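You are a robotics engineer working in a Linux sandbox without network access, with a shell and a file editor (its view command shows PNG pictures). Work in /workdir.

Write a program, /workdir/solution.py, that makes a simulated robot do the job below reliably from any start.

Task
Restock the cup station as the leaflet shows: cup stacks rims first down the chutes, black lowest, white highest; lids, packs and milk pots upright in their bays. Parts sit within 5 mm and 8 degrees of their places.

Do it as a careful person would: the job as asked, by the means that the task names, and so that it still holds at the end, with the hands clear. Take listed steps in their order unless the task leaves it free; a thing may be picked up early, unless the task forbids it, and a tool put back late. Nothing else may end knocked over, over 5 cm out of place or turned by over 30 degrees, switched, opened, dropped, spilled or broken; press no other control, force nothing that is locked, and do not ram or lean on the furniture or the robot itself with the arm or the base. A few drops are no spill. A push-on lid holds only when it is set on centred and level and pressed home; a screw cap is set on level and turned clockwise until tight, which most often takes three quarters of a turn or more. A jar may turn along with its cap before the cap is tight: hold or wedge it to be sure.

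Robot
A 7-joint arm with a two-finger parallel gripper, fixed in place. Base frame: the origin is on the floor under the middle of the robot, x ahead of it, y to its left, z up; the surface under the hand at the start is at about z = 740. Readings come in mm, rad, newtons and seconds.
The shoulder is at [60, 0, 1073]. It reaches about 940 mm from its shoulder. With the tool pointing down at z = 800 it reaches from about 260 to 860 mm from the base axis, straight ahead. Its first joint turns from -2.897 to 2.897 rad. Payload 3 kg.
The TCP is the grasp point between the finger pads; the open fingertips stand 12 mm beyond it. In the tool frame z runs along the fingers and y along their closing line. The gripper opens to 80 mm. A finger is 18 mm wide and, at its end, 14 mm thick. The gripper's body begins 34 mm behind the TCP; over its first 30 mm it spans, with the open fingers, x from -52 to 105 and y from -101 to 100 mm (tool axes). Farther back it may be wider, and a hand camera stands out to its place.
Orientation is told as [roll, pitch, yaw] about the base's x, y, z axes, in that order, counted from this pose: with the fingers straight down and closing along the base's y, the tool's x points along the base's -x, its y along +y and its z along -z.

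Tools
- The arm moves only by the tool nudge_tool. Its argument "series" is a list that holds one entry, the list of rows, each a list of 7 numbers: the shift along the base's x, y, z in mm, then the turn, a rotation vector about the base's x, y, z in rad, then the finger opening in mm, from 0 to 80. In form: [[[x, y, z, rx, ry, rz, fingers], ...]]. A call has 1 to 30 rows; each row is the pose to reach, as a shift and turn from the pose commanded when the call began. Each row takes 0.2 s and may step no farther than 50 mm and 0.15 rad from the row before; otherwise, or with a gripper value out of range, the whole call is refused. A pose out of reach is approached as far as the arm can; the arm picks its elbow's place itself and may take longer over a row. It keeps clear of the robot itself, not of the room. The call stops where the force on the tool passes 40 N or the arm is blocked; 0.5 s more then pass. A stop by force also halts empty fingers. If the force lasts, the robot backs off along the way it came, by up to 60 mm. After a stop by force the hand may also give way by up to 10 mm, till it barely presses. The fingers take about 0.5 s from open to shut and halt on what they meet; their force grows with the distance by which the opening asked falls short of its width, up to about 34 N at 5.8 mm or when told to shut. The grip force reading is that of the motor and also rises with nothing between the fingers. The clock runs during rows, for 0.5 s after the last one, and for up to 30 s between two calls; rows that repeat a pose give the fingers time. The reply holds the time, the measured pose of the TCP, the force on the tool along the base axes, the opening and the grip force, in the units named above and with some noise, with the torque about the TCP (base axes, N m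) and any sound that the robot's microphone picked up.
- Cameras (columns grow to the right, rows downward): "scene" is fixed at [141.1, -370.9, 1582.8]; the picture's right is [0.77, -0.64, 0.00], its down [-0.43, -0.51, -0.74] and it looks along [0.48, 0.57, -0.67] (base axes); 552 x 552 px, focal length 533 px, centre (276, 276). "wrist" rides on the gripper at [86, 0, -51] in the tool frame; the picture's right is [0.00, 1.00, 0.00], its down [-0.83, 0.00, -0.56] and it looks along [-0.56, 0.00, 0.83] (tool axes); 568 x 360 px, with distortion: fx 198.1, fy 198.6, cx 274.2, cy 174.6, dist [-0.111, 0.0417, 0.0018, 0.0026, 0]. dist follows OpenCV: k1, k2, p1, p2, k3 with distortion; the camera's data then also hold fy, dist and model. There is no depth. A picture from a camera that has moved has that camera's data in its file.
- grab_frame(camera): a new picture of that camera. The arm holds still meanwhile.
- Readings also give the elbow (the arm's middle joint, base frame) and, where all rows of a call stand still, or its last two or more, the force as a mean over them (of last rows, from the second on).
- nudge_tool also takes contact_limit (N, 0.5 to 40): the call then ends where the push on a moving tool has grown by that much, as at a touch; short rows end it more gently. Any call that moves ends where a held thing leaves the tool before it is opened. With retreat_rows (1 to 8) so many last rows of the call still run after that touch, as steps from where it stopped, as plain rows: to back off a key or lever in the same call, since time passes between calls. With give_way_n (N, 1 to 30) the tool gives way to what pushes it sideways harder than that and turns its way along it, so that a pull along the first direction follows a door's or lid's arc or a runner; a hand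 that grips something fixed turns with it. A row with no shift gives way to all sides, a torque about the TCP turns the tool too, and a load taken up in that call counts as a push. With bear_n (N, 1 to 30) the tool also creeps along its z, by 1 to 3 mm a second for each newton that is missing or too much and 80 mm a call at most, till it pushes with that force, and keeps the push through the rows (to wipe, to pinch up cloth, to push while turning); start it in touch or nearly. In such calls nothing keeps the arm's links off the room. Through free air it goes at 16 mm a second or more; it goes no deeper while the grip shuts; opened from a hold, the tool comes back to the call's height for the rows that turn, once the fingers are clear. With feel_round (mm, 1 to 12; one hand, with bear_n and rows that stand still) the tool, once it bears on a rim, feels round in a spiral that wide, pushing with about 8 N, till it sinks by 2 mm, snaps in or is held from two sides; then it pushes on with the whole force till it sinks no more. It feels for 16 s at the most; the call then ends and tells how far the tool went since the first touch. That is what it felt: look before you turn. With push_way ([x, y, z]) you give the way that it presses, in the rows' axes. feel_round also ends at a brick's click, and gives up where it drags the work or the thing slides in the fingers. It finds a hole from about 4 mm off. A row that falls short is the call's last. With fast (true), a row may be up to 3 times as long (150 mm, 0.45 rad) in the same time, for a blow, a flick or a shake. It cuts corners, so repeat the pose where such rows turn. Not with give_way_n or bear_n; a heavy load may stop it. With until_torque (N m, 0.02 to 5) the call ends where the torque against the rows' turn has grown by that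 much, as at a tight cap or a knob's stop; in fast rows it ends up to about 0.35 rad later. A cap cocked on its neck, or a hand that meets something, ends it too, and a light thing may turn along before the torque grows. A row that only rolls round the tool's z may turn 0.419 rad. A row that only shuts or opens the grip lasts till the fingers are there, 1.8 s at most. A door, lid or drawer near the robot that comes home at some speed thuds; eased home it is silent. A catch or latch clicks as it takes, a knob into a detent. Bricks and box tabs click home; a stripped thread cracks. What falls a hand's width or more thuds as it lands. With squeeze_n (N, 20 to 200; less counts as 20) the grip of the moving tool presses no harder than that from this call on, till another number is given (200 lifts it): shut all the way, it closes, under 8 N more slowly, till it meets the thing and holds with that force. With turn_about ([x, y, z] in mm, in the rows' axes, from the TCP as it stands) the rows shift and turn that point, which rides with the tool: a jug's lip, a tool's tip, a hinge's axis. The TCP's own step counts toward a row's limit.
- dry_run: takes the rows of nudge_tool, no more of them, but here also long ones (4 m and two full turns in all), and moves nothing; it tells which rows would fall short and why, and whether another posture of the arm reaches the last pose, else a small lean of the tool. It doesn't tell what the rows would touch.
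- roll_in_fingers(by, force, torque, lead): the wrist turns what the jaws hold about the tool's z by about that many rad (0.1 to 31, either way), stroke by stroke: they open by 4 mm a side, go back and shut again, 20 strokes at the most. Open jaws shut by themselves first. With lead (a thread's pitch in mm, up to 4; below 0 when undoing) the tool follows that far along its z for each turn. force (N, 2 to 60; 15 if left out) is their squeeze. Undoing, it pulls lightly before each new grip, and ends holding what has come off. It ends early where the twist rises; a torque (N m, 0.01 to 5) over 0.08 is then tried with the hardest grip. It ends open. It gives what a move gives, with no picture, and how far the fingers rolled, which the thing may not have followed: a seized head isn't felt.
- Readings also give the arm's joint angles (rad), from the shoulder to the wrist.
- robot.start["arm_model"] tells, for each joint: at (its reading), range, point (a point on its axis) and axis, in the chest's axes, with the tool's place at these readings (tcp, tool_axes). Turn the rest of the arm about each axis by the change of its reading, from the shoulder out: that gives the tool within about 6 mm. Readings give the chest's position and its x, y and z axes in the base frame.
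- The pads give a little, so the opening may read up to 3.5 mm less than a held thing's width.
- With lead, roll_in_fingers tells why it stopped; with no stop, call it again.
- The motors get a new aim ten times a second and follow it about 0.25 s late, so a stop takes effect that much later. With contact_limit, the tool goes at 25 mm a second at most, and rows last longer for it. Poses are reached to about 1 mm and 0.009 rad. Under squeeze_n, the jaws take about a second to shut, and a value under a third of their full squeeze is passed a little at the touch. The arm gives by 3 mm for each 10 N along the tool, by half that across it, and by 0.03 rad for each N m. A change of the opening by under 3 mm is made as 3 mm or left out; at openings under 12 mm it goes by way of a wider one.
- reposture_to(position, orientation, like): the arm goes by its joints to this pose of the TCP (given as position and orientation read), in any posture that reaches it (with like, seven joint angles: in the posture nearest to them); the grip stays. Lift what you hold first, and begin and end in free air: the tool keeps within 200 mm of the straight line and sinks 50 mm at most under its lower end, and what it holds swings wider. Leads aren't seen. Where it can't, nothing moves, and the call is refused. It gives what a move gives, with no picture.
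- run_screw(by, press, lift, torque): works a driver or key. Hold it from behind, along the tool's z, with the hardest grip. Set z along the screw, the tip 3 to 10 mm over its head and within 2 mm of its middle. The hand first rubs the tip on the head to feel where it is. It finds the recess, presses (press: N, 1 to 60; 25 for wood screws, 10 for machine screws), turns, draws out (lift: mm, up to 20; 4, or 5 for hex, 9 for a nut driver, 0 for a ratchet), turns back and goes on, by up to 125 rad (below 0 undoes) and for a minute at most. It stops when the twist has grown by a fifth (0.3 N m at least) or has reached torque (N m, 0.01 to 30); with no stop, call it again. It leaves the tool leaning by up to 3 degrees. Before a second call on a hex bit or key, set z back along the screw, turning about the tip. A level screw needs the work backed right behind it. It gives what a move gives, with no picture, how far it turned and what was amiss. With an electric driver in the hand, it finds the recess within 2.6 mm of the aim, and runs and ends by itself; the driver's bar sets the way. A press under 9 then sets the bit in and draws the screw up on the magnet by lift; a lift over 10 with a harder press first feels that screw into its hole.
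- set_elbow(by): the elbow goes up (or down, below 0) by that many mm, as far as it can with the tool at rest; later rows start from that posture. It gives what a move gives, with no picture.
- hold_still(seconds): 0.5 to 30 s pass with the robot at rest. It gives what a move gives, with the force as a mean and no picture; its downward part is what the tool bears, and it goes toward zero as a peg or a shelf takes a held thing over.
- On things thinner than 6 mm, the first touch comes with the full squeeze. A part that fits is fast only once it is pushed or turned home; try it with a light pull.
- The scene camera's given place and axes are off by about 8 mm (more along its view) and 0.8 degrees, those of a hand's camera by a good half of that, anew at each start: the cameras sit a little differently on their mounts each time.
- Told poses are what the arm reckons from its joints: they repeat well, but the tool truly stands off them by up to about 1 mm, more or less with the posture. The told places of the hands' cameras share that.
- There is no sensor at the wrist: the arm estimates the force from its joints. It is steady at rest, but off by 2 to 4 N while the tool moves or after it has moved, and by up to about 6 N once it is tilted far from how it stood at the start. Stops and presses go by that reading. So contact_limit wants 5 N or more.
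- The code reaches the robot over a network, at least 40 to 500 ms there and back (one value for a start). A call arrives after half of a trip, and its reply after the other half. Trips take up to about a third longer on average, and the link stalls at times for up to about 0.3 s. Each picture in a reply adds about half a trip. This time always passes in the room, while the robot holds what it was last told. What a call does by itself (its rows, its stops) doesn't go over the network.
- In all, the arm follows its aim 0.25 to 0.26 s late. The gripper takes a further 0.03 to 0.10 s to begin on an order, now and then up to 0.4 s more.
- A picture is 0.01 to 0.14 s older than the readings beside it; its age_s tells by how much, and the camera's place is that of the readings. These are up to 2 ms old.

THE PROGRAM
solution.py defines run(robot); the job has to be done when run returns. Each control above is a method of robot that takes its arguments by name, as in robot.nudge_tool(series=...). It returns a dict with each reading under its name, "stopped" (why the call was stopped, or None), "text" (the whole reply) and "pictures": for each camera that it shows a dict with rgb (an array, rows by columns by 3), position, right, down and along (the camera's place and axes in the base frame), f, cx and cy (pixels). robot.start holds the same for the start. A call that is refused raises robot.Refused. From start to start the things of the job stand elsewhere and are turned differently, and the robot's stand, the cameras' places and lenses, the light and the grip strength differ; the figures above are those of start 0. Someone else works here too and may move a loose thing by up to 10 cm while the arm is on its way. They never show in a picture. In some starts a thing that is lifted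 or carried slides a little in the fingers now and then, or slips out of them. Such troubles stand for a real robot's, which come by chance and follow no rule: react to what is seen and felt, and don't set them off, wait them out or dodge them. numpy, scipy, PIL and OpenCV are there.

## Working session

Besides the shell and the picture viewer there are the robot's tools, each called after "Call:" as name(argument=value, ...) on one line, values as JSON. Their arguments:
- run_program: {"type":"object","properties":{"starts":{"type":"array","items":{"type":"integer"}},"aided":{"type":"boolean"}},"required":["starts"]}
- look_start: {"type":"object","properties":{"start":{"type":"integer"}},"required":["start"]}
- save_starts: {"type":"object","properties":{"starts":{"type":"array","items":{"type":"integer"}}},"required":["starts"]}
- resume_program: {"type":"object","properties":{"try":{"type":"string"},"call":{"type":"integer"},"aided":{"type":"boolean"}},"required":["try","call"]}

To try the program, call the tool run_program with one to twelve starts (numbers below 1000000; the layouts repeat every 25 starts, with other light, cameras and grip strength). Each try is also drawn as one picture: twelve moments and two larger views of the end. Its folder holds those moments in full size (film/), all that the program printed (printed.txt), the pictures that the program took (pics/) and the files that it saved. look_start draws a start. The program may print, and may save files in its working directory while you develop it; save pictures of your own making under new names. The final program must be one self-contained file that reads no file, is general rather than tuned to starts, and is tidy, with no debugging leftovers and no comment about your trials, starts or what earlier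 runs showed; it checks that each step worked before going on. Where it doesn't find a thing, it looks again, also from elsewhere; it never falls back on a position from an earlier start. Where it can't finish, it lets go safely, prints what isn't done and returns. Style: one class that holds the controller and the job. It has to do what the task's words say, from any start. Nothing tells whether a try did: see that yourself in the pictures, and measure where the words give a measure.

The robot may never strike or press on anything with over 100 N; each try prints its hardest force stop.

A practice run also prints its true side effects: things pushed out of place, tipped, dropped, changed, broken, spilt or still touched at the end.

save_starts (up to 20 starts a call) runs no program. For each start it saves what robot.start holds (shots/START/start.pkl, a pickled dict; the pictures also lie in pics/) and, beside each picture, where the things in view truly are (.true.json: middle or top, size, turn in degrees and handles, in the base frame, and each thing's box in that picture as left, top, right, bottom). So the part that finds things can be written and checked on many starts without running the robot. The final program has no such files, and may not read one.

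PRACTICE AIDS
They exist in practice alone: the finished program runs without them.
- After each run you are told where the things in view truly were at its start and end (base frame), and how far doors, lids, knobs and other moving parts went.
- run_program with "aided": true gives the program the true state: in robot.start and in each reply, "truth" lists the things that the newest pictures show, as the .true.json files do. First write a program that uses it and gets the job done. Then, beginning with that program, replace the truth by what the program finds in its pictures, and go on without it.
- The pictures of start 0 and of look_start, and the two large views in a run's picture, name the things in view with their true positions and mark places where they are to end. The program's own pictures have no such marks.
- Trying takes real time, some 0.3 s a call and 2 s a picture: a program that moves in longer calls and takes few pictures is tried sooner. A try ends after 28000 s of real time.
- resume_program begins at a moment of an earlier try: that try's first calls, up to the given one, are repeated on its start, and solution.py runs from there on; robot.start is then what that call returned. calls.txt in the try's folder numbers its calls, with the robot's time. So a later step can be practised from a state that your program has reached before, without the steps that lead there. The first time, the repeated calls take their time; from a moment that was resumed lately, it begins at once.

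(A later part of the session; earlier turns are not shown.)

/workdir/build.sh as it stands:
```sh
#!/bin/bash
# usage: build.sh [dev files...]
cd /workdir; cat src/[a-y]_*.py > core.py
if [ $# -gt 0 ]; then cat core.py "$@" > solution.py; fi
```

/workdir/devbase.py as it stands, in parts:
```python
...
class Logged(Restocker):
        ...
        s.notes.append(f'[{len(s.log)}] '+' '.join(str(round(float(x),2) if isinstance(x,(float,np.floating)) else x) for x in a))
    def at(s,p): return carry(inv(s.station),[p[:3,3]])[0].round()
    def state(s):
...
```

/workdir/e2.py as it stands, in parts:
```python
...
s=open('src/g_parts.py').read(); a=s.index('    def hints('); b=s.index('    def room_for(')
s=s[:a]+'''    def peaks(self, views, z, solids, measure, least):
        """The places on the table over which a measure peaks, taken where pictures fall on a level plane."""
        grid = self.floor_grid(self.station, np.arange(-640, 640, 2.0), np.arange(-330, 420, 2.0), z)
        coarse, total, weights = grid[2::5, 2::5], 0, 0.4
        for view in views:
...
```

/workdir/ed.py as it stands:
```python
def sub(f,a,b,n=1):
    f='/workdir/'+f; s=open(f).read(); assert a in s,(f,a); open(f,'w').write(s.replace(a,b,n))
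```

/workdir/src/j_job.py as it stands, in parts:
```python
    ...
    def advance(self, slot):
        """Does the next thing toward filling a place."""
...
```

```bash
cd /workdir; cat p10.py par.sh nt.sh; cat o12.py | head -40; ls runs; cat off.py
```

```text
from p2 import *
import os,warnings; warnings.simplefilter("ignore")
from p9 import setq
# offline dry run of the job's decisions
class Dry(Restocker):
    def say(s,t): s.out.append(t)
    def name(s,p): return p.sort.name[:2]+p.kind.name[0].upper()+str(carry(inv(s.home),[p.pose[:3,3]])[0,:2].round().astype(int).tolist()).replace(' ','')
    def travel(s,q):
        t=time.time(); r=s.find_route(q); os.environ.get('ROUTE') and s.held and s.held.kind.name in os.environ['ROUTE'] and s.say('>'.join('%d,%d,%d'%tuple(F[:3,3]/10)+(f'/{np.arccos(min(F[2,2],1))/DEG:.0f}' if F[2,2]<.99 else '') for F in inv(s.station)@s.forward(np.vstack([s.joints(),r]))[0]@s.held.hold)+f' {time.time()-t:.0f}s'); setq(s,q,s.reading['grip_width'])
        if time.time()-t>8: s.say(f'(route {time.time()-t:.0f}s)')
    def withdraw(s): pass
    def forget(s,p): pass
    def grip(s,o): s.reading=dict(s.reading,grip_width=o)
    def take(s,plan):
        p=plan.part; s.grip(plan.opening); s.travel(plan.joints); ax=plan.hold[:3,2]; p.hold=p.grip=p.caught=PADS@pose(turn=np.cross(ax,unit(ax*(1,0,1))))@inv(PADS)@plan.hold; p.hemmed=None; p.tries=0; p.shunned=[]; p.gap=plan.opening-PICK_GAP-1; s.grip(p.gap); s.held=p; setq(s,plan.low_joints,p.gap)
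        if not s.errand:
            g=inv(plan.hold)@DOWN if 0 else inv(plan.hold)@PADS@inv(DOWN); a=Rotation.from_matrix(g[:3,:3]).as_euler('ZYX',degrees=True)
            s.say(f'RESCUE {s.name(p)} r{plan.room:.0f} lv{g[2,3]:.0f} sk{a[0]:.0f} le{a[1]:.0f} ro{a[2]:.0f}')
        elif plan.room<5: s.say(f'pick{s.name(p)} r{plan.room:.0f}')
    def put(s,slot,plan):
        s.travel(plan.low_joints); setq(s,plan.joints,40); p=s.held; s.held=None; p.slot=slot; slot.part=p; p.pose=s.station@slot.seat; s.grip(plan.opening)
        n=[k for k,x in enumerate(s.slots) if x is slot][0]
        s.say(f'{n}'+(f'(r{plan.room:.0f})' if plan.room<4 else ''))
    def set_down(s):
        p=s.held; plan=s.plan_set_down(p)
        if not plan: raise Setback('no set down')
        s.travel(plan.low_joints); setq(s,plan.joints,p.gap+16); s.held=None; p.pose=plan.frame; p.hemmed=None; s.say(f'->{s.name(p)} r{plan.room:.0f}')
    def slide_station(s,goal):
        q,ok=s.postures((s.station@pose(150*Z)@DIVIDER)[None]); q2,ok2=s.postures(np.array([s.station@DIVIDER,goal@DIVIDER])); s.grip(16); s.travel(q[0])
        s.say(f'SLIDE {err(s.home,goal)[:2]} {ok.all() and ok2.all()} {s.strain(q2).max():.1f}'); s.shift_station(goal); setq(s,s.postures((s.station@pose(150*Z)@DIVIDER)[None])[0][0],16)
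    def report(s,t):
        s.say(f'!!{t}'); s.n+=1
        if s.n>3: raise RuntimeError
if __name__=='__main__':
  for i in map(int,sys.argv[1:]):
    j=load(i); j.__class__=Dry; j.out=[]; j.n=0; j.robot.Refused=KeyError; t=time.time()
    try:
        for st in j.slots: j.fill(st)
    except RuntimeError: pass
    print(i,f'{time.time()-t:.0f}s',' '.join(j.out),flush=True)
#!/bin/bash
# par.sh script args... : splits args over two processes
export OMP_NUM_THREADS=1; cd /workdir; s=$1; shift; a=(); b=(); k=0
for x in "$@"; do if [ $((k%2)) = 0 ]; then a+=($x); else b+=($x); fi; k=$((k+1)); done
(timeout 570 python3 -u $s "${a[@]}" > v/pa.txt 2>&1 &  timeout 570 python3 -u $s "${b[@]}" > v/pb.txt 2>&1; wait); cat v/pa.txt v/pb.txt
nt () 
{ 
    grep -v -e '  stat' $4 $5 runs/$1/notes.txt | cut -c1-165 | awk -F'[][]' -v a=$2 -v b=$3 '$2>=a && $2<=b'
}
from off import *
cal=pickle.load(open('cal2.pkl','rb')); ims=[]; allp={}
class D(Restocker):
    def examine(s,*a):
        p=super().examine(*a); s.cands.append(p); return p
for i in map(int,sys.argv[1:]):
    j,vs,d=dataset(f'runs/009_start{i}',D); j.mount,j.station=cal[i]; t=time.time(); j.cands=[]
    sc=j.find_shelf([vs[k] for k in (1,7,11,13,14)]); t1=time.time(); sh=carry(inv(j.station),j.shelf[0].corners[[1,5]])
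    j.find_parts(vs); T=true_parts(truth(i)); E=[]
    for q in T:
        c=[p for p in j.parts if p.kind is q.kind and norm(p.pose[:2,3]-q.pose[:2,3])<8 and p.sort.name.split()[0]==q.sort and p.pose[2,2]>.99]
        if not c: print('  MISS',q.sort,q.kind.name,carry(inv(j.station),[q.pose[:3,3]]),[(p.sort.name,round(p.score,2),norm(p.pose[:2,3]-q.pose[:2,3]).round()) for p in j.cands if norm(p.pose[:2,3]-q.pose[:2,3])<25]); continue
        e=err(q.pose,c[0].pose); E.append((norm(e[:2]),abs((e[5]+90)%180-90) if q.kind is PACK else 0))
    rej=[p for p in j.cands if not any(p.kind is q.kind and norm(p.pose[:2,3]-q.pose[:2,3])<35 for q in j.parts)]
    print(i,'shelf',round(sc,2),sh[:,:2].ravel().round(),len(j.parts),'min',{k.name[:3]:(round(float(min([p.score for p in j.parts if p.kind is k],default=0)),2),round(float(max([p.score for p in rej if p.kind is k],default=0)),2)) for k in (CUP,PACK,LID,POT)},'err',np.max(E,0),np.mean(E,0)[0].round(2),round(t1-t,1),round(time.time()-t1,1))
    pickle.dump(([(SORTS.index(p.sort) if 0 else p.sort.name,p.pose) for p in j.parts],j.shelf),open(f'v/parts{i}.pkl','wb'))
002_start3
004_start0
005_start0
006_start0
007_start0
008_start0
009_start1
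009_start10
009_start11
009_start12
009_start13
009_start14
009_start15
009_start16
009_start17
009_start18
009_start19
009_start2
009_start20
009_start21
009_start22
009_start23
009_start24
009_start3
009_start4
009_start5
009_start6
009_start7
009_start8
009_start9
010_start13
010_start14
010_start15
010_start16
010_start17
010_start18
010_start19
010_start20
010_start21
010_start22
010_start23
010_start24
011_start1
011_start2
012_start13
012_start15
012_start2
012_start22
012_start23
012_start3
013_start6
013_start7
013_start8
013_start9
014_start2
014_start3
015_start11
015_start5
016_start29
016_start31
016_start32
016_start34
017_start28
017_start31
import pickle, json, glob, time, sys
from core import *
from PIL import Image
class Fake:
    def __init__(s,start): s.start=start
def job(i,cls=Restocker): return cls(Fake(pickle.load(open(f'shots/{i}/start.pkl','rb'))))
def truth(i): return json.load(open(f'shots/{i}/pics/000_scene.true.json'))['things']
def stpose(things):
    st=[x for x in things if 'station' in x['name']][0]
    return pose((*st['centre'][:2],740))@spin(Z,st['yaw'])
def err(A,B):
    D=inv(A)@B; return np.r_[D[:3,3],Rotation.from_matrix(D[:3,:3]).as_rotvec()/DEG]
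def grid(ims,cols,out='v/a.png',scale=1):
    ims=[np.clip(i,0,255).astype(np.uint8) for i in ims]
    if scale!=1: ims=[cv2.resize(i,None,fx=scale,fy=scale,interpolation=cv2.INTER_AREA if scale<1 else cv2.INTER_CUBIC) for i in ims]
    h=max(i.shape[0] for i in ims);w=max(i.shape[1] for i in ims);rows=(len(ims)+cols-1)//cols
    W=np.zeros((rows*h,cols*w,3),np.uint8)
    for k,i in enumerate(ims): W[h*(k//cols):h*(k//cols)+i.shape[0],w*(k%cols):w*(k%cols)+i.shape[1]]=i if i.ndim==3 else i[...,None]
    Image.fromarray(W).save(out)
np.set_printoptions(precision=2,suppress=True,linewidth=200)
def dataset(path,cls=Restocker):
    d=pickle.load(open(path+'/log.pkl','rb')); j=cls(Fake(dict(d['start'],**d['log'][0]['reading'],pictures=dict(wrist=d['log'][0]['picture'])))); vs=[]
    for e in d['log']:
        j.reading=e['reading']; v=j.view(e['picture']); v.tag=e['tag']; v.truth=e.get('truth'); v.entry=e; vs.append(v)
    return j,vs,d
def up(im): return np.ascontiguousarray(im[::-1,::-1])
def true_parts(things):
    out=[]
    for t in things:
        n=t['name']
        if 'station' in n or 'leaf' in n: continue
        kind=CUP if 'cup' in n else LID if 'lid' in n else POT if 'pot' in n else PACK
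        out.append(Record(kind=kind,sort=n.split()[0],pose=pose((*t['centre'][:2],740))@spin(Z,t['yaw'])))
    return out
class Run:
    """a logged run: Run(path).at(k) -> (job in the state of picture k, view)"""
    def __init__(s,path,cls=Restocker):
        s.path='runs/'+path; s.d=pickle.load(open(s.path+'/log.pkl','rb')); s.log=s.d['log']; s.cls=cls
        s.files=sorted(glob.glob(s.path+'/pics/*_wrist.png'),key=lambda f:int(f.split('/')[-1].split('_')[0]))[-len(s.log):]
    def rigid(s):
        if not hasattr(s,'_r'):
            R=[]
            for e in s.log:
                rd=e['reading']; T=pose(rd['position'],Rotation.from_euler('xyz',rd['orientation']).as_rotvec())@DOWN; R.append((inv(T)@Restocker.told(e['picture']))[:3,:3])
            s._r=pose((86.2,0,-50.47),Rotation.from_matrix(np.array(R)).mean().as_rotvec())
        return s._r
    def rgb(s,k): return np.array(Image.open(s.files[k]).convert('RGB'))
    def job(s,k):
        j=s.cls(Fake(dict(s.d['start'],pictures=dict(wrist=s.log[0]['picture'])))); e=s.log[k]; st=e['state']; j.reading=e['reading']; j.mount,j.station,j.shelf=st['mount'],st['station'],st['shelf']
        if np.abs(st['mount'][:3,3]).max()<30: j.mount=s.rigid()@st['mount']
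        for n,p,sl,h in st['parts']:
            so=[x for x in SORTS if x.name==n][0]; q=Record(kind=so.kind,sort=so,pose=p,slot=j.slots[sl[0]] if sl else None,score=1,hold=h,grip=h,hemmed=None,distinct=.3,tries=0,shunned=[],jolted=False,gap=e['reading']['grip_width']); j.parts.append(q)
            if sl: j.slots[sl[0]].part=q
            if h is not None: j.held=q
        return j
    def view(s,j,k):
        r=j.reading; j.reading=s.log[k]['reading']; v=j.view(dict(s.log[k]['picture'],rgb=s.rgb(k))); j.reading=r; v.truth=s.log[k]['truth']; v.n=k; return v
    def at(s,k):
        j=s.job(k); return j,s.view(j,k)
def draw(j,v,parts=(),station=False,scale=2):
    im=cv2.resize(np.clip(v.rgb,0,255).astype(np.uint8),None,fx=scale,fy=scale,interpolation=cv2.INTER_CUBIC)
    sets=[(carry(p.pose,j.outline(p)(v,p.pose)[:,:3]),(255,0,0)) for p in parts]
    if station: sets.append((carry(j.station,j.station_edges(v,j.station)[:,:3]),(0,255,0)))
    for pts,c in sets:
        for x,y in ((j.project(v,pts)+.5)*scale-.5).round().astype(int):
            if 0<=x<im.shape[1] and 0<=y<im.shape[0]: im[y,x]=c
    return im
```

```bash
cd /workdir; ./build.sh devbase.py; python -c "
import solution" ; python -m pyflakes core.py 2>&1 | head; awk 'length>120' core.py | head
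```

```text
python3.13: No module named pyflakes
```

```bash
cd /workdir; ./par.sh p10.py 10 12 2>&1 | cut -c1-600
```

```text
10 64s 0 1 2 3 4 5 SLIDE [-100.    0.] True 0.0 RESCUE stP[162,153] r11 lv90 sk90 le0 ro0 ->stP[-440,-168] r12 SLIDE [ 0. -0.] True 0.0 6 pickstP[242,163] r2 7 8 RESCUE coP[258,-72] r12 lv74 sk-90 le-12 ro0 ->coP[320,66] r12 9 10 11 12 13 14 15 16 17 18
12 72s 0 1 2 3 4 5 6 7 8 9 10 RESCUE suP[388,258] r12 lv74 sk-10 le-50 ro0 ->suP[480,-168] r12 11 12 13 14 15 16 17 18
```

```bash
cd /workdir; python - <<'E'
from ed import sub
sub('devbase.py',"    def at(s,p):","    CAP=3600\n    def advance(s,slot):\n        if time.time()-s.t0>s.CAP: raise RuntimeError('time cap')\n        super().advance(slot)\n    def at(s,p):")
E
./build.sh devbase.py; python -c "import solution"
```

```text
(no output)
```

Call:
run_program(starts=[25,35,37,39,41,42], aided=true)

```text
start 25: the program ran to its end; ended at 1516 s after 895 calls; force stops 0; side effects: none; picture: runs/018_start25/film.png
truly, at the start (base frame, mm): cup station middle [562.0, 295.0, 837.0], turned -90.0 degrees; black espresso cup stack middle [595.0, 575.0, 808.0], turned -99.0 degrees; brown espresso cup stack middle [680.0, 666.0, 808.0], turned -77.0 degrees; white espresso cup stack middle [415.0, 667.0, 808.0], turned 77.0 degrees; black espresso cup stack middle [717.0, 583.0, 808.0], turned 82.0 degrees; brown espresso cup stack middle [393.0, 444.0, 808.0], turned -60.0 degrees; white espresso cup stack middle [593.0, 699.0, 808.0], turned -90.0 degrees; black espresso lid stack middle [573.0, -76.0, 763.0], turned -31.0 degrees; white espresso lid stack middle [472.0, 15.0, 763.0], turned -101.0 degrees; black espresso lid stack middle [375.0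, 83.0, 763.0], turned -112.0 degrees; stirrer pack middle [656.0, 6.0, 789.0], turned -145.0 degrees; stirrer pack middle [559.0, 15.0, 789.0], turned -136.0 degrees; sugar pack middle [788.0, -10.0, 789.0], turned -32.0 degrees; sugar pack middle [720.0, -90.0, 789.0], turned -39.0 degrees; coffee pack middle [715.0, -198.0, 789.0], turned -161.0 degrees; coffee pack middle [730.0, 170.0, 790.0], turned 42.0 degrees
truly, at the end (base frame, mm): cup station middle [562.0, 293.0, 837.0], turned -90.0 degrees; black espresso cup stack middle [505.0, 118.0, 820.0], turned 137.0 degrees; brown espresso cup stack middle [552.0, 120.0, 868.0], turned 123.0 degrees; white espresso cup stack middle [600.0, 465.0, 915.0], turned 98.0 degrees; black espresso cup stack middle [505.0, 467.0, 821.0], turned -68.0 degrees; brown espresso cup stack middle [553.0, 466.0, 868.0], turned 169.0 degrees; white espresso cup stack middle [599.0, 121.0, 915.0], turned 43.0 degrees; black espresso lid stack middle [541.0, 364.0, 771.0], turned 11.0 degrees; white espresso lid stack middle [539.0, 293.0, 771.0], turned 140.0 degrees; black espresso lid stack middle [541.0, 223.0, 771.0], turned -88.0 degrees; stirrer pack middle [601.0, 345.0, 841.0], turned -90.0 degrees; stirrer pack middle [601.0, 380.0, 841.0], turned -90.0 degrees; sugar pack middle [601.0, 276.0, 841.0], turned -90.0 degrees; sugar pack middle [600.0, 309.0, 841.0], turned -90.0 degrees; coffee pack middle [601.0, 207.0, 841.0], turned -90.0 degrees; coffee pack middle [600.0, 241.0, 841.0], turned 90.0 degrees
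[41] the black cup stack has slid in the fingers; [79] the stirrer pack met something on its way down; [81] the stirrer pack met something on its way down; [83] the stirrer pack met something on its way down; [108] the coffee pack slipped out of the fingers; solution.py:1907: UserWarning: Gimbal lock detected. Setting third angle to zero since it is not possible to uniquely determine all angles.
  self.fetch(slot)
[123] the coffee pack slipped out of the fingers; [207] the station is restocked; filled 19 1070 1515.6

start 35: the program ran to its end; ended at 1308 s after 943 calls; force stops 0; side effects: none; picture: runs/018_start35/film.png
truly, at the start (base frame, mm): cup station middle [568.0, 192.0, 837.0], turned -89.0 degrees; black espresso cup stack middle [618.0, 472.0, 808.0], turned -86.0 degrees; brown espresso cup stack middle [775.0, 563.0, 808.0], turned 176.0 degrees; white espresso cup stack middle [457.0, 564.0, 808.0], turned -57.0 degrees; black espresso cup stack middle [734.0, 472.0, 808.0], turned 57.0 degrees; brown espresso cup stack middle [536.0, 455.0, 808.0], turned -77.0 degrees; white espresso cup stack middle [567.0, 576.0, 808.0], turned -96.0 degrees; black espresso lid stack middle [570.0, -270.0, 763.0], turned 153.0 degrees; white espresso lid stack middle [355.0, -197.0, 763.0], turned 95.0 degrees; black espresso lid stack middle [389.0, -49.0, 763.0], turned -103.0 degrees; stirrer pack middle [735.0, -49.0, 789.0], turned -79.0 degrees; stirrer pack middle [724.0, 31.0, 789.0], turned -83.0 degrees; sugar pack middle [750.0, -247.0, 789.0], turned -87.0 degrees; sugar pack middle [802.0, -116.0, 789.0], turned 28.0 degrees; coffee pack middle [501.0, -69.0, 789.0], turned 171.0 degrees; coffee pack middle [613.0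, -108.0, 789.0], turned 63.0 degrees
truly, at the end (base frame, mm): cup station middle [567.0, 192.0, 837.0], turned -90.0 degrees; black espresso cup stack middle [509.0, 368.0, 820.0], turned 164.0 degrees; brown espresso cup stack middle [557.0, 18.0, 868.0], turned -148.0 degrees; white espresso cup stack middle [604.0, 363.0, 915.0], turned -43.0 degrees; black espresso cup stack middle [510.0, 16.0, 821.0], turned -94.0 degrees; brown espresso cup stack middle [556.0, 363.0, 868.0], turned -164.0 degrees; white espresso cup stack middle [605.0, 20.0, 915.0], turned 135.0 degrees; black espresso lid stack middle [547.0, 263.0, 771.0], turned -148.0 degrees; white espresso lid stack middle [543.0, 190.0, 771.0], turned -49.0 degrees; black espresso lid stack middle [547.0, 120.0, 771.0], turned -97.0 degrees; stirrer pack middle [605.0, 244.0, 841.0], turned -89.0 degrees; stirrer pack middle [605.0, 278.0, 841.0], turned -90.0 degrees; sugar pack middle [605.0, 209.0, 841.0], turned -90.0 degrees; sugar pack middle [605.0, 175.0, 841.0], turned -90.0 degrees; coffee pack middle [605.0, 140.0, 841.0], turned 90.0 degrees; coffee pack middle [605.0, 105.0, 841.0], turned -90.0 degrees
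[49] the brown cup stack has slid in the fingers; [51] the brown cup stack met something on its way down; [53] the brown cup stack met something on its way down; [55] the brown cup stack met something on its way down; [57] the brown cup stack met something on its way down; [58] the brown cup stack has slid in the fingers; [60] the brown cup stack met something on its way down; [62] the brown cup stack met something on its way down; [63] the brown cup stack has slid in the fingers; [149] the sugar pack met something on its way down; [209] the station is restocked; filled 19 989 1308.2

start 37: the program ran to its end; ended at 1168 s after 754 calls; force stops 0; side effects: none; picture: runs/018_start37/film.png
truly, at the start (base frame, mm): cup station middle [441.0, 371.0, 837.0], turned -45.0 degrees; black espresso cup stack middle [311.0, 612.0, 808.0], turned -35.0 degrees; brown espresso cup stack middle [256.0, 681.0, 808.0], turned 44.0 degrees; white espresso cup stack middle [68.0, 565.0, 808.0], turned 35.0 degrees; black espresso cup stack middle [371.0, 777.0, 808.0], turned -54.0 degrees; brown espresso cup stack middle [153.0, 528.0, 808.0], turned -40.0 degrees; white espresso cup stack middle [184.0, 629.0, 808.0], turned -59.0 degrees; black espresso lid stack middle [630.0, 61.0, 763.0], turned -44.0 degrees; white espresso lid stack middle [565.0, 113.0, 763.0], turned -49.0 degrees; black espresso lid stack middle [543.0, 17.0, 763.0], turned -35.0 degrees; stirrer pack middle [581.0, -72.0, 789.0], turned 79.0 degrees; stirrer pack middle [672.0, -53.0, 789.0], turned -29.0 degrees; sugar pack middle [735.0, 131.0, 789.0], turned 133.0 degrees; sugar pack middle [899.0, 278.0, 789.0], turned 65.0 degrees; coffee pack middle [742.0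, 272.0, 789.0], turned -68.0 degrees; coffee pack middle [776.0, 32.0, 789.0], turned -161.0 degrees
truly, at the end (base frame, mm): cup station middle [441.0, 371.0, 837.0], turned -45.0 degrees; black espresso cup stack middle [525.0, 206.0, 820.0], turned 159.0 degrees; brown espresso cup stack middle [557.0, 241.0, 868.0], turned -24.0 degrees; white espresso cup stack middle [344.0, 521.0, 915.0], turned -70.0 degrees; black espresso cup stack middle [278.0, 452.0, 820.0], turned 161.0 degrees; brown espresso cup stack middle [312.0, 486.0, 868.0], turned -43.0 degrees; white espresso cup stack middle [592.0, 272.0, 915.0], turned -150.0 degrees; black espresso lid stack middle [477.0, 306.0, 771.0], turned -113.0 degrees; white espresso lid stack middle [427.0, 355.0, 771.0], turned -167.0 degrees; black espresso lid stack middle [376.0, 406.0, 771.0], turned 5.0 degrees; stirrer pack middle [407.0, 460.0, 841.0], turned 135.0 degrees; stirrer pack middle [432.0, 435.0, 841.0], turned -45.0 degrees; sugar pack middle [456.0, 410.0, 841.0], turned 135.0 degrees; sugar pack middle [481.0, 385.0, 841.0], turned 135.0 degrees; coffee pack middle [505.0, 361.0, 841.0], turned -45.0 degrees; coffee pack middle [529.0, 337.0, 841.0], turned 135.0 degrees
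[42] the black cup stack has slid in the fingers; [43] the black cup stack has slid in the fingers; [169] the station is restocked; filled 19 855 1167.2

start 39: the program ran to its end; ended at 2428 s after 1220 calls; force stops 0; side effects: rs cups b0 on the floor; picture: runs/018_start39/film.png
truly, at the start (base frame, mm): cup station middle [474.0, 250.0, 837.0], turned -90.0 degrees; black espresso cup stack middle [560.0, 538.0, 808.0], turned -87.0 degrees; brown espresso cup stack middle [683.0, 672.0, 808.0], turned -56.0 degrees; white espresso cup stack middle [360.0, 640.0, 808.0], turned -56.0 degrees; black espresso cup stack middle [645.0, 537.0, 808.0], turned 171.0 degrees; brown espresso cup stack middle [423.0, 521.0, 808.0], turned -88.0 degrees; white espresso cup stack middle [479.0, 618.0, 808.0], turned -103.0 degrees; black espresso lid stack middle [323.0, -165.0, 763.0], turned -165.0 degrees; white espresso lid stack middle [383.0, -71.0, 763.0], turned -95.0 degrees; black espresso lid stack middle [291.0, -71.0, 763.0], turned -74.0 degrees; stirrer pack middle [619.0, -4.0, 789.0], turned -180.0 degrees; stirrer pack middle [452.0, 5.0, 789.0], turned 91.0 degrees; sugar pack middle [642.0, -128.0, 789.0], turned -54.0 degrees; sugar pack middle [509.0, -75.0, 789.0], turned 10.0 degrees; coffee pack middle [276.0, 44.0, 789.0], turned -90.0 degrees; coffee pack middle [480.0, -157.0, 789.0], turned 157.0 degrees
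truly, at the end (base frame, mm): cup station middle [474.0, 250.0, 837.0], turned -90.0 degrees; black espresso cup stack middle [417.0, 422.0, 821.0], turned 143.0 degrees; brown espresso cup stack middle [464.0, 78.0, 868.0], turned 105.0 degrees; white espresso cup stack middle [511.0, 76.0, 916.0], turned -65.0 degrees; black espresso cup stack middle [144.0, 374.0, 28.0], turned -73.0 degrees; brown espresso cup stack middle [464.0, 422.0, 868.0], turned 164.0 degrees; white espresso cup stack middle [511.0, 423.0, 916.0], turned -74.0 degrees; black espresso lid stack middle [454.0, 322.0, 771.0], turned 52.0 degrees; white espresso lid stack middle [454.0, 249.0, 771.0], turned 80.0 degrees; black espresso lid stack middle [454.0, 180.0, 771.0], turned 53.0 degrees; stirrer pack middle [512.0, 337.0, 841.0], turned 90.0 degrees; stirrer pack middle [513.0, 302.0, 841.0], turned 90.0 degrees; sugar pack middle [513.0, 268.0, 841.0], turned -90.0 degrees; sugar pack middle [513.0, 233.0, 841.0], turned 90.0 degrees; coffee pack middle [513.0, 197.0, 841.0], turned -90.0 degrees; coffee pack middle [513.0, 163.0, 841.0], turned -90.0 degrees
[21] the black cup stack met something on its way down; [23] the black cup stack met something on its way down; [44] the black cup stack slipped out of the fingers; [76] a black cup stack is not to be found; [143] the coffee pack met something on its way down; [152] the sugar pack met something on its way down; [192] the milk pot slipped out of the fingers; [273] the milk pot is not in the fingers; [303] the black cup stack is not seen where it was; [333] a black cup stack is not to be found; [336] not done: black cup stack; filled 18 1922 2427.5

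start 41: the program ran to its end; ended at 1556 s after 861 calls; force stops 0; side effects: none; picture: runs/018_start41/film.png
truly, at the start (base frame, mm): cup station middle [461.0, 407.0, 837.0], turned -44.0 degrees; black espresso cup stack middle [266.0, 583.0, 808.0], turned -36.0 degrees; brown espresso cup stack middle [102.0, 698.0, 808.0], turned 28.0 degrees; white espresso cup stack middle [128.0, 438.0, 808.0], turned -38.0 degrees; black espresso cup stack middle [317.0, 687.0, 808.0], turned -113.0 degrees; brown espresso cup stack middle [170.0, 544.0, 808.0], turned -51.0 degrees; white espresso cup stack middle [209.0, 655.0, 808.0], turned -33.0 degrees; black espresso lid stack middle [728.0, 63.0, 763.0], turned -43.0 degrees; white espresso lid stack middle [578.0, 106.0, 763.0], turned -52.0 degrees; black espresso lid stack middle [480.0, 73.0, 763.0], turned -44.0 degrees; stirrer pack middle [585.0, -64.0, 789.0], turned 33.0 degrees; stirrer pack middle [654.0, 137.0, 789.0], turned 62.0 degrees; sugar pack middle [718.0, -26.0, 789.0], turned 43.0 degrees; sugar pack middle [904.0, 209.0, 789.0], turned 96.0 degrees; coffee pack middle [448.0, 214.0, 789.0], turned -132.0 degrees; coffee pack middle [803.0, 252.0, 789.0], turned 35.0 degrees
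truly, at the end (base frame, mm): cup station middle [461.0, 407.0, 837.0], turned -44.0 degrees; black espresso cup stack middle [544.0, 246.0, 821.0], turned -77.0 degrees; brown espresso cup stack middle [579.0, 278.0, 868.0], turned -33.0 degrees; white espresso cup stack middle [363.0, 553.0, 915.0], turned -151.0 degrees; black espresso cup stack middle [296.0, 487.0, 821.0], turned 150.0 degrees; brown espresso cup stack middle [328.0, 522.0, 868.0], turned -72.0 degrees; white espresso cup stack middle [613.0, 311.0, 915.0], turned -108.0 degrees; black espresso lid stack middle [396.0, 441.0, 771.0], turned 44.0 degrees; white espresso lid stack middle [446.0, 392.0, 771.0], turned 174.0 degrees; black espresso lid stack middle [498.0, 343.0, 771.0], turned -148.0 degrees; stirrer pack middle [425.0, 495.0, 841.0], turned 135.0 degrees; stirrer pack middle [450.0, 471.0, 841.0], turned 136.0 degrees; sugar pack middle [474.0, 447.0, 841.0], turned 136.0 degrees; sugar pack middle [499.0, 423.0, 841.0], turned 136.0 degrees; coffee pack middle [525.0, 398.0, 841.0], turned 136.0 degrees; coffee pack middle [550.0, 373.0, 841.0], turned -44.0 degrees
[17] the white cup stack is not seen where it was; [68] the stirrer pack met something on its way down; [84] the coffee pack met something on its way down; [86] the coffee pack met something on its way down; [88] the coffee pack met something on its way down; [99] the coffee pack met something on its way down; [115] the sugar pack met something on its way down; [195] the station is restocked; filled 19 1074 1554.6

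start 42: the program ran to its end; ended at 1218 s after 924 calls; force stops 0; side effects: none; picture: runs/018_start42/film.png
truly, at the start (base frame, mm): cup station middle [462.0, 375.0, 837.0], turned -44.0 degrees; black espresso cup stack middle [266.0, 580.0, 808.0], turned 33.0 degrees; brown espresso cup stack middle [315.0, 717.0, 808.0], turned -37.0 degrees; white espresso cup stack middle [111.0, 612.0, 808.0], turned -42.0 degrees; black espresso cup stack middle [235.0, 846.0, 808.0], turned 134.0 degrees; brown espresso cup stack middle [205.0, 497.0, 808.0], turned -54.0 degrees; white espresso cup stack middle [187.0, 688.0, 808.0], turned -61.0 degrees; black espresso lid stack middle [688.0, -33.0, 763.0], turned -92.0 degrees; white espresso lid stack middle [570.0, 103.0, 763.0], turned -45.0 degrees; black espresso lid stack middle [561.0, -12.0, 763.0], turned 66.0 degrees; stirrer pack middle [861.0, 122.0, 789.0], turned 119.0 degrees; stirrer pack middle [811.0, 183.0, 789.0], turned 101.0 degrees; sugar pack middle [717.0, 90.0, 789.0], turned 51.0 degrees; sugar pack middle [660.0, 194.0, 789.0], turned -77.0 degrees; coffee pack middle [903.0, 205.0, 789.0], turned -57.0 degrees; coffee pack middle [791.0, 308.0, 789.0], turned 169.0 degrees
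truly, at the end (base frame, mm): cup station middle [462.0, 375.0, 837.0], turned -44.0 degrees; black espresso cup stack middle [299.0, 454.0, 820.0], turned -17.0 degrees; brown espresso cup stack middle [579.0, 246.0, 868.0], turned -119.0 degrees; white espresso cup stack middle [365.0, 521.0, 915.0], turned -148.0 degrees; black espresso cup stack middle [547.0, 212.0, 821.0], turned -27.0 degrees; brown espresso cup stack middle [332.0, 488.0, 868.0], turned -114.0 degrees; white espresso cup stack middle [612.0, 280.0, 915.0], turned -150.0 degrees; black espresso lid stack middle [499.0, 310.0, 771.0], turned -99.0 degrees; white espresso lid stack middle [447.0, 359.0, 771.0], turned -168.0 degrees; black espresso lid stack middle [397.0, 410.0, 771.0], turned 111.0 degrees; stirrer pack middle [451.0, 439.0, 841.0], turned 135.0 degrees; stirrer pack middle [427.0, 463.0, 841.0], turned 136.0 degrees; sugar pack middle [476.0, 416.0, 841.0], turned 136.0 degrees; sugar pack middle [500.0, 390.0, 841.0], turned 136.0 degrees; coffee pack middle [526.0, 365.0, 841.0], turned -44.0 degrees; coffee pack middle [551.0, 341.0, 841.0], turned 136.0 degrees
[42] the black cup stack met something on its way down; [44] the black cup stack met something on its way down; [46] the black cup stack met something on its way down; [48] the black cup stack met something on its way down; [50] the black cup stack met something on its way down; [52] the black cup stack met something on its way down; [53] the black cup stack has slid in the fingers; [85] the stirrer pack met something on its way down; [87] the stirrer pack met something on its way down; [206] the station is restocked; filled 19 1038 1217.7
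```

```bash
cd /workdir; . nt.sh; nt 018_start39 16 50; echo; nt 018_start42 38 60; echo; nt 018_start35 45 68
```

```text
[17]   width 43.0
[19]   load 0.62 [ 0.1  0.6 -0.5 -0.  -2.9 -0. ] 43.0
[19] PUT [0] room 12.0 q [ 1.1 -0.2  0.   2.4 -0.3  0.8  1.3]
[20]   load 0.58 [ 0.   0.7 -0.5 -0.  -2.5 -0. ] 43.0
[21]   load 0.57 [ 0.1  0.6 -0.5 -0.  -2.7 -0. ] 43.0
[21]   STOP stopped in row 9: the force on the tool changed by as much as was aske [-1.4, -0.2, 0.0] [-174. -144.  176.]
[21] SETBACK the black cup stack met something on its way down
[21] PUT [0] room 11.05 q [ 1.1 -0.1  0.   2.3 -0.3  1.   1.1]
[22]   load 0.61 [ 0.1  0.6 -0.6  0.  -1.9 -0. ] 43.0
[23]   load 0.58 [ 0.2  0.6 -0.7 -0.  -2.1  0. ] 43.0
[23]   STOP stopped in row 9: the force on the tool changed by as much as was aske [-2.5, -1.0, 2.7] [-175. -143.  176.]
[23] SETBACK the black cup stack met something on its way down
[23] PUT [0] room 10.7 q [ 1.  -0.2  0.   2.5 -0.2  0.6  1.5]
[24]   load 0.57 [ 0.1  0.7 -0.6  0.  -0.9 -0. ] 43.0
[25]   load 0.56 [ 0.2  0.7 -0.7  0.  -1.3 -0. ] 43.0
[26] TAKE brown cup stack [-271.  -52.    0.] room 12.0 level 110.0 skew/lean/roll [ 0. 30.  0.] q [ 1.1  0.6 -0.   1.3 -0.3  1.7 -0.6]
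[28]   width 43.0
[30]   load 0.57 [ 0.6  0.7  0.6  0.   0.1 -0. ] 43.0
[30] PUT [1] room 12.0 q [ 1.  -0.1  0.   2.4 -0.3  0.8  1.2]
[31]   load 0.36 [0.7 0.8 0.3 0.  0.4 0. ] 41.1
[32]   load 0.31 [0.7 0.6 0.3 0.  0.8 0. ] 41.1
[32]   STOP stopped in row 24: the force on the tool changed by as much as was ask [-2.0, -0.9, 0.4] [-173.  -44.  172.]
[33] TAKE white cup stack [-367.    5.    0.] room 12.0 level 110.0 skew/lean/roll [ 0. 15.  0.] q [0.9 0.7 0.  1.1 0.3 1.4 1.4]
[35]   width 42.9
[37]   load 0.47 [-0.2  0.7 -0.  -0.  -0.6 -0. ] 42.9
[37] PUT [2] room 12.0 q [ 1.  -0.1  0.   2.3 -0.7  0.8  1.3]
[38]   load 0.56 [-0.3  0.8  0.2 -0.  -0.4  0. ] 42.9
[39]   load 0.51 [-0.3  0.7  0.2  0.  -0.1  0. ] 42.9
[40] TAKE black cup stack [-286.  169.    0.] room 12.0 level 122.0 skew/lean/roll [ 0. 75.  0.] q [ 1.   0.9 -0.   1.1 -1.3  1.4 -1.2]
[42]   width 41.4
[44]   load 0.54 [ 0.4  0.3  1.8 -0.   0.1 -0. ] 41.4
[44] PUT [3] room 12.0 q [ 0.8 -0.3  0.   2.6 -0.5  1.7  0.4]
[44]   STOP the held thing left the tool; the commanded pose is now the measured o [3.5, -6.0, 3.2] [ -38. -127.  320.]
[44] SETBACK the black cup stack slipped out of the fingers
[47] FOUND 18 []
[48]   unseen black cup stack [174. -11.  31.] 0.0 None
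[49]   unseen black cup stack [174. -11.  31.] 0.1 0.56
[50]   unseen black cup stack [174. -11.  31.] 0.01 None

[38]   width 42.5
[40]   load 0.89 [ 4.1  0.3  1.8 -0.  -3.   0. ] 42.5
[40] PUT [3] room 12.0 q [ 0.3 -0.3 -0.   2.5 -0.   0.9 -0.5]
[41]   load 0.8 [ 4.2  0.4  1.7 -0.  -3.   0. ] 42.3
[42]   load 0.83 [ 4.2  0.5  1.7 -0.  -2.9 -0. ] 42.3
[42]   STOP stopped in row 9: the force on the tool changed by as much as was aske [1.0, -1.2, 0.9] [ 174. -138.  178.]
[42] SETBACK the black cup stack met something on its way down
[42] PUT [3] room 12.0 q [ 0.3 -0.3 -0.   2.5 -0.   0.9 -0.5]
[43]   load 0.79 [ 4.1  0.4  1.8 -0.  -3.5  0. ] 42.3
[44]   load 0.71 [ 4.1  0.4  1.8 -0.  -3.5 -0. ] 42.3
[44]   STOP stopped in row 9: the force on the tool changed by as much as was aske [1.2, -0.1, 0.5] [ 174. -139.  178.]
[44] SETBACK the black cup stack met something on its way down
[44] PUT [3] room 12.0 q [ 0.3 -0.2 -0.   2.4  0.1  1.1 -0.4]
[45]   load 0.74 [ 1.7  0.3  4.  -0.  -2.5 -0. ] 42.3
[46]   load 0.71 [ 1.8  0.4  3.9 -0.  -2.5  0. ] 42.3
[46]   STOP stopped in row 9: the force on the tool changed by as much as was aske [1.8, -0.5, 0.1] [ 178. -140.  178.]
[46] SETBACK the black cup stack met something on its way down
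[46] PUT [3] room 12.0 q [ 0.4 -0.3  0.   2.6 -0.3  0.8 -0.4]
[47]   load 0.81 [ 3.8  0.2  2.1 -0.  -3.7  0. ] 42.3
[48]   load 0.87 [ 3.9  0.1  2.1 -0.  -3.7  0. ] 42.3
[48]   STOP stopped in row 10: the force on the tool changed by as much as was ask [1.4, -0.9, 0.9] [ 170. -138.  178.]
[48] SETBACK the black cup stack met something on its way down
[48] PUT [3] room 12.0 q [ 0.4 -0.3  0.   2.5 -0.2  0.9 -0.4]
[49]   load 0.79 [ 4.4 -0.   1.7 -0.  -6.2 -0. ] 42.3
[50]   load 0.73 [ 4.4 -0.1  1.7 -0.  -6.1 -0. ] 42.3
[50]   STOP stopped in row 5: the force on the tool changed by as much as was aske [2.3, -0.8, -0.1] [ 171. -151.  191.]
[50] SETBACK the black cup stack met something on its way down
[50] PUT [3] room 6.81 q [ 0.2 -0.1 -0.   2.3  0.3  1.2 -0.4]
[51]   load 0.74 [ 4.4  0.   1.7 -0.  -5.4 -0. ] 42.3
[52]   load 0.8 [ 4.4 -0.   1.6 -0.  -5.4 -0. ] 42.3
[52]   STOP stopped in row 5: the force on the tool changed by as much as was aske [2.0, -0.6, -1.1] [ 178. -153.  189.]
[52] SETBACK the black cup stack met something on its way down
[52] SET DOWN
[53]   load 0.64 [ 1.8 -0.1  4.  -0.  -1.6 -0. ] 42.3
[53] SETBACK the black cup stack has slid in the fingers
[53] SET DOWN
[54]   load 0.91 [-0.  -0.1  5.5 -0.  -2.7 -0. ] 42.3
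[55]   load 0.91 [-0.1 -0.   5.6 -0.  -2.8 -0. ] 42.3
[55]   at [-341. -131.   -2.]
[58] FOUND 19 [('black cup stack', [-336.0, -137.0, 0.0], 0.7, 1.0)]
[58] TAKE black cup stack [-336. -137.    0.] room 12.0 level 110.0 skew/lean/roll [ 0. 30.  0.] q [1.4 0.3 0.  1.8 0.2 1.6 0.3]
[60]   width 43.2

[45]   width 40.9
[47]   load 0.61 [-0.5  0.6 -0.7 -0.  -0.2  0. ] 40.9
[47] PUT [4] room 12.0 q [ 0.  -0.4  0.   2.5  0.   1.1  0. ]
[48]   load 0.59 [-0.5  0.7 -0.6 -0.  -0.2  0. ] 40.6
[49]   load 0.7 [-2.4  0.7  0.6 -0.  -3.7  0. ] 40.6
[49] SETBACK the brown cup stack has slid in the fingers
[49] PUT [4] room 12.0 q [ 0.  -0.3  0.   2.5  0.   1.2  0. ]
[50]   load 0.65 [-2.5  0.9  0.7 -0.  -4.2  0. ] 40.6
[51]   load 0.74 [-2.5  0.7  0.7 -0.  -4.1  0. ] 40.6
[51]   STOP stopped in row 6: the force on the tool changed by as much as was aske [-0.3, 1.8, -1.0] [ 174. -115.  245.]
[51] SETBACK the brown cup stack met something on its way down
[51] PUT [4] room 12.0 q [-0.1 -0.3 -0.   2.5  0.3  1.2 -0. ]
[52]   load 0.71 [-2.6  0.6  0.7 -0.  -4.1 -0. ] 40.6
[53]   load 0.74 [-2.6  0.6  0.7 -0.  -4.   0. ] 40.6
[53]   STOP stopped in row 6: the force on the tool changed by as much as was aske [-0.9, -0.2, -2.2] [ 176. -116.  244.]
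[53] SETBACK the brown cup stack met something on its way down
[53] PUT [4] room 12.0 q [ 0.2 -0.3  0.   2.5 -0.3  1.2  0.1]
[54]   load 0.75 [-2.5  0.7  0.7 -0.  -3.6  0. ] 40.6
[55]   load 0.82 [-2.5  0.6  0.7  0.  -3.5  0. ] 40.6
[55]   STOP stopped in row 6: the force on the tool changed by as much as was aske [-0.2, 2.8, -1.1] [ 174. -115.  244.]
[55] SETBACK the brown cup stack met something on its way down
[55] PUT [4] room 12.0 q [ 0.3 -0.3  0.   2.6 -0.7  1.2  0.1]
[56]   load 0.95 [-1.2  0.7 -0.2  0.  -3.8 -0. ] 40.6
[57]   load 0.91 [-1.2  0.8 -0.1  0.  -3.5  0. ] 40.6
[57]   STOP stopped in row 6: the force on the tool changed by as much as was aske [-2.5, 1.9, -0.6] [ 169. -115.  241.]
[57] SETBACK the brown cup stack met something on its way down
[57] PUT [4] room 12.0 q [-0.2 -0.3 -0.   2.6  0.5  1.2 -0. ]
[58]   load 0.85 [-1.4  0.8  0.1  0.   1.7 -0. ] 40.6
[58] SETBACK the brown cup stack has slid in the fingers
[58] PUT [4] room 12.0 q [-0.2 -0.4 -0.   2.7  0.7  1.1 -0.1]
[59]   load 0.85 [-1.4  0.8  0.1  0.   1.8 -0. ] 40.6
[60]   load 0.91 [-1.4  0.7  0.1  0.   1.7 -0. ] 40.6
[60]   STOP stopped in row 6: the force on the tool changed by as much as was aske [-1.0, -0.8, -2.4] [ 178. -117.  243.]
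[60] SETBACK the brown cup stack met something on its way down
[60] PUT [4] room 12.0 q [-0.1 -0.4 -0.   2.6  0.4  1.1 -0. ]
[61]   load 0.72 [-1.3  0.7  0.1  0.   2.3 -0. ] 40.6
[62]   load 0.81 [-1.4  0.7  0.1  0.   2.4 -0. ] 40.6
[62]   STOP stopped in row 6: the force on the tool changed by as much as was aske [-1.0, 0.8, -1.7] [ 177. -118.  243.]
[62] SETBACK the brown cup stack met something on its way down
[62] SET DOWN
[63]   load 0.91 [-2.1  0.5  0.5  0.  -1.7 -0. ] 40.3
[63] SETBACK the brown cup stack has slid in the fingers
[63] SET DOWN
[64]   load 0.89 [-2.1  0.5  0.5  0.  -2.1 -0. ] 40.3
[65]   load 0.86 [-2.1  0.5  0.5  0.  -2.1 -0. ] 40.3
[65]   at [ 500. -150.    1.]
[68] FOUND 19 [('brown cup stack', [484.0, -133.0, 0.0], 0.75, 1.0)]
[68] TAKE brown cup stack [ 484. -133.    0.] room 12.0 level 110.0 skew/lean/roll [ 0. 45.  0.] q [-0.5  0.3 -0.   1.8 -0.3  1.8 -0.4]
```

```bash
cd /workdir; cat w3.py; python w3.py 018_start42 38 39 40 41 44 45 49 52 53; python w3.py 018_start35 45 46 47 48 50 55 57 59; python w3.py 018_start39 17 18 19 20 22 24 30 31
```

```text
from off import *
r=Run(sys.argv[1])
def full(t):
    if 'axes' in t: R=np.array(t['axes']).T; T=pose(t['centre']); T[:3,:3]=R; return T
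for k in map(int,sys.argv[2:]):
    e=r.log[k]; st=e['state']; T=e['truth']; T=T['things'] if isinstance(T,dict) else T
    S=stpose(T); held=[p for p in st['parts'] if p[3] is not None]
    out=f"{k} station true-believed {err(st['station'],S)[[0,1,5]]}"
    if held:
        n,P,_,h=held[0]; kind=[x for x in SORTS if x.name==n][0].kind; c=carry(P,[Z*kind.height/2])[0]
        t=min(T,key=lambda t:norm(np.array(t['centre'])-c)); out+=f" | held true-believed (station axes) {(np.array(t['centre'])-c)@S[:3,:3]} true at {carry(inv(S),[t['centre']])[0]}"
        if k==int(sys.argv[2]): print(t)
    print(out)
{'name': 'black espresso cup stack', 'centre': [235.0, 846.0, 808.0], 'size': [56.0, 56.0, 136.0], 'yaw': 134.0, 'tilt': 0, 'foot_top_z': [740.0, 876.0]}
38 station true-believed [-0.1  -1.    0.28] | held true-believed (station axes) [-2.59  4.73  0.94] true at [-490.47  181.12   68.  ]
39 station true-believed [-0.1  -1.    0.28] | held true-believed (station axes) [-0.38  0.92  1.05] true at [-490.45  182.54  119.  ]
40 station true-believed [-0.1  -1.    0.28] | held true-believed (station axes) [ 0.39 -1.17 -3.27] true at [ 173.64 -140.94  202.  ]
41 station true-believed [-0.1  -1.    0.28] | held true-believed (station axes) [ 0.69 -1.25 -3.42] true at [ 173.69 -138.11  159.  ]
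44 station true-believed [-0.1  -1.    0.28] | held true-believed (station axes) [ 0.05 -1.79 -2.39] true at [ 173.69 -138.11  203.  ]
45 station true-believed [-0.1  -1.    0.28] | held true-believed (station axes) [-0.51 -3.65 -0.22] true at [ 173.64 -140.94  162.  ]
49 station true-believed [-0.1  -1.    0.28] | held true-believed (station axes) [ 0.16 -2.69 -3.71] true at [ 172.97 -138.8   160.  ]
52 station true-believed [-0.1  -1.    0.28] | held true-believed (station axes) [ 5.5  -2.56 -0.75] true at [-353.71 -167.8   117.  ]
53 station true-believed [-0.1  -1.    0.28] | held true-believed (station axes) [ 2.69 -2.65  2.84] true at [-337.54 -132.72  120.  ]
{'name': 'brown espresso cup stack', 'centre': [775.0, 562.0, 808.0], 'size': [56.0, 56.0, 136.0], 'yaw': 176.0, 'tilt': 0, 'foot_top_z': [740.0, 876.0]}
45 station true-believed [-0.49 -1.03  0.3 ] | held true-believed (station axes) [-0.05  1.33  0.01] true at [-366.33  213.43   68.  ]
46 station true-believed [-0.49 -1.03  0.3 ] | held true-believed (station axes) [-1.59  1.74 -0.93] true at [-366.37  211.43  117.  ]
47 station true-believed [-0.49 -1.03  0.3 ] | held true-believed (station axes) [ 1.77 -1.24 -2.37] true at [175.45 -90.08 240.  ]
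48 station true-believed [-0.49 -1.03  0.3 ] | held true-believed (station axes) [ 1.63 -1.08 -1.79] true at [175.45 -90.08 208.  ]
50 station true-believed [-0.49 -1.03  0.3 ] | held true-believed (station axes) [ 1.78 -5.68 -3.21] true at [176.37 -95.09 206.  ]
55 station true-believed [-0.49 -1.03  0.3 ] | held true-believed (station axes) [ 6.98 -4.35 -1.34] true at [180.4  -93.16 241.  ]
57 station true-believed [-0.49 -1.03  0.3 ] | held true-believed (station axes) [-5.12 -7.8  -5.51] true at [168.33 -96.95 237.  ]
59 station true-believed [-0.49 -1.03  0.3 ] | held true-believed (station axes) [-3.24 -3.77 -2.66] true at [170.42 -91.99 208.  ]
{'name': 'black espresso cup stack', 'centre': [560.0, 538.0, 808.0], 'size': [56.0, 56.0, 136.0], 'yaw': -87.0, 'tilt': 0, 'foot_top_z': [740.0, 876.0]}
17 station true-believed [ 0.18 -0.5  -0.06] | held true-believed (station axes) [-1.52 -0.   -0.42] true at [-288.   86.   68.]
18 station true-believed [ 0.18 -0.5  -0.06] | held true-believed (station axes) [-0.95 -0.4  -1.02] true at [-289.   85.  117.]
19 station true-believed [ 0.18 -0.5  -0.06] | held true-believed (station axes) [ 0.79  0.66 -1.45] true at [-173. -136.  205.]
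20 station true-believed [ 0.18 -0.5  -0.06] | held true-believed (station axes) [ 0.73  0.43 -0.69] true at [-174. -136.  161.]
22 station true-believed [ 0.18 -0.5  -0.06] | held true-believed (station axes) [ 1.1   1.09 -1.52] true at [-173. -135.  160.]
24 station true-believed [ 0.18 -0.5  -0.06] | held true-believed (station axes) [ 0.64  0.8  -0.83] true at [-171. -135.  161.]
30 station true-believed [ 0.18 -0.5  -0.06] | held true-believed (station axes) [ 0.73  0.96 -5.75] true at [-174.  -88.  237.]
31 station true-believed [ 0.18 -0.5  -0.06] | held true-believed (station axes) [ 1.08  2.32 -5.9 ] true at [-173.  -86.  204.]
```

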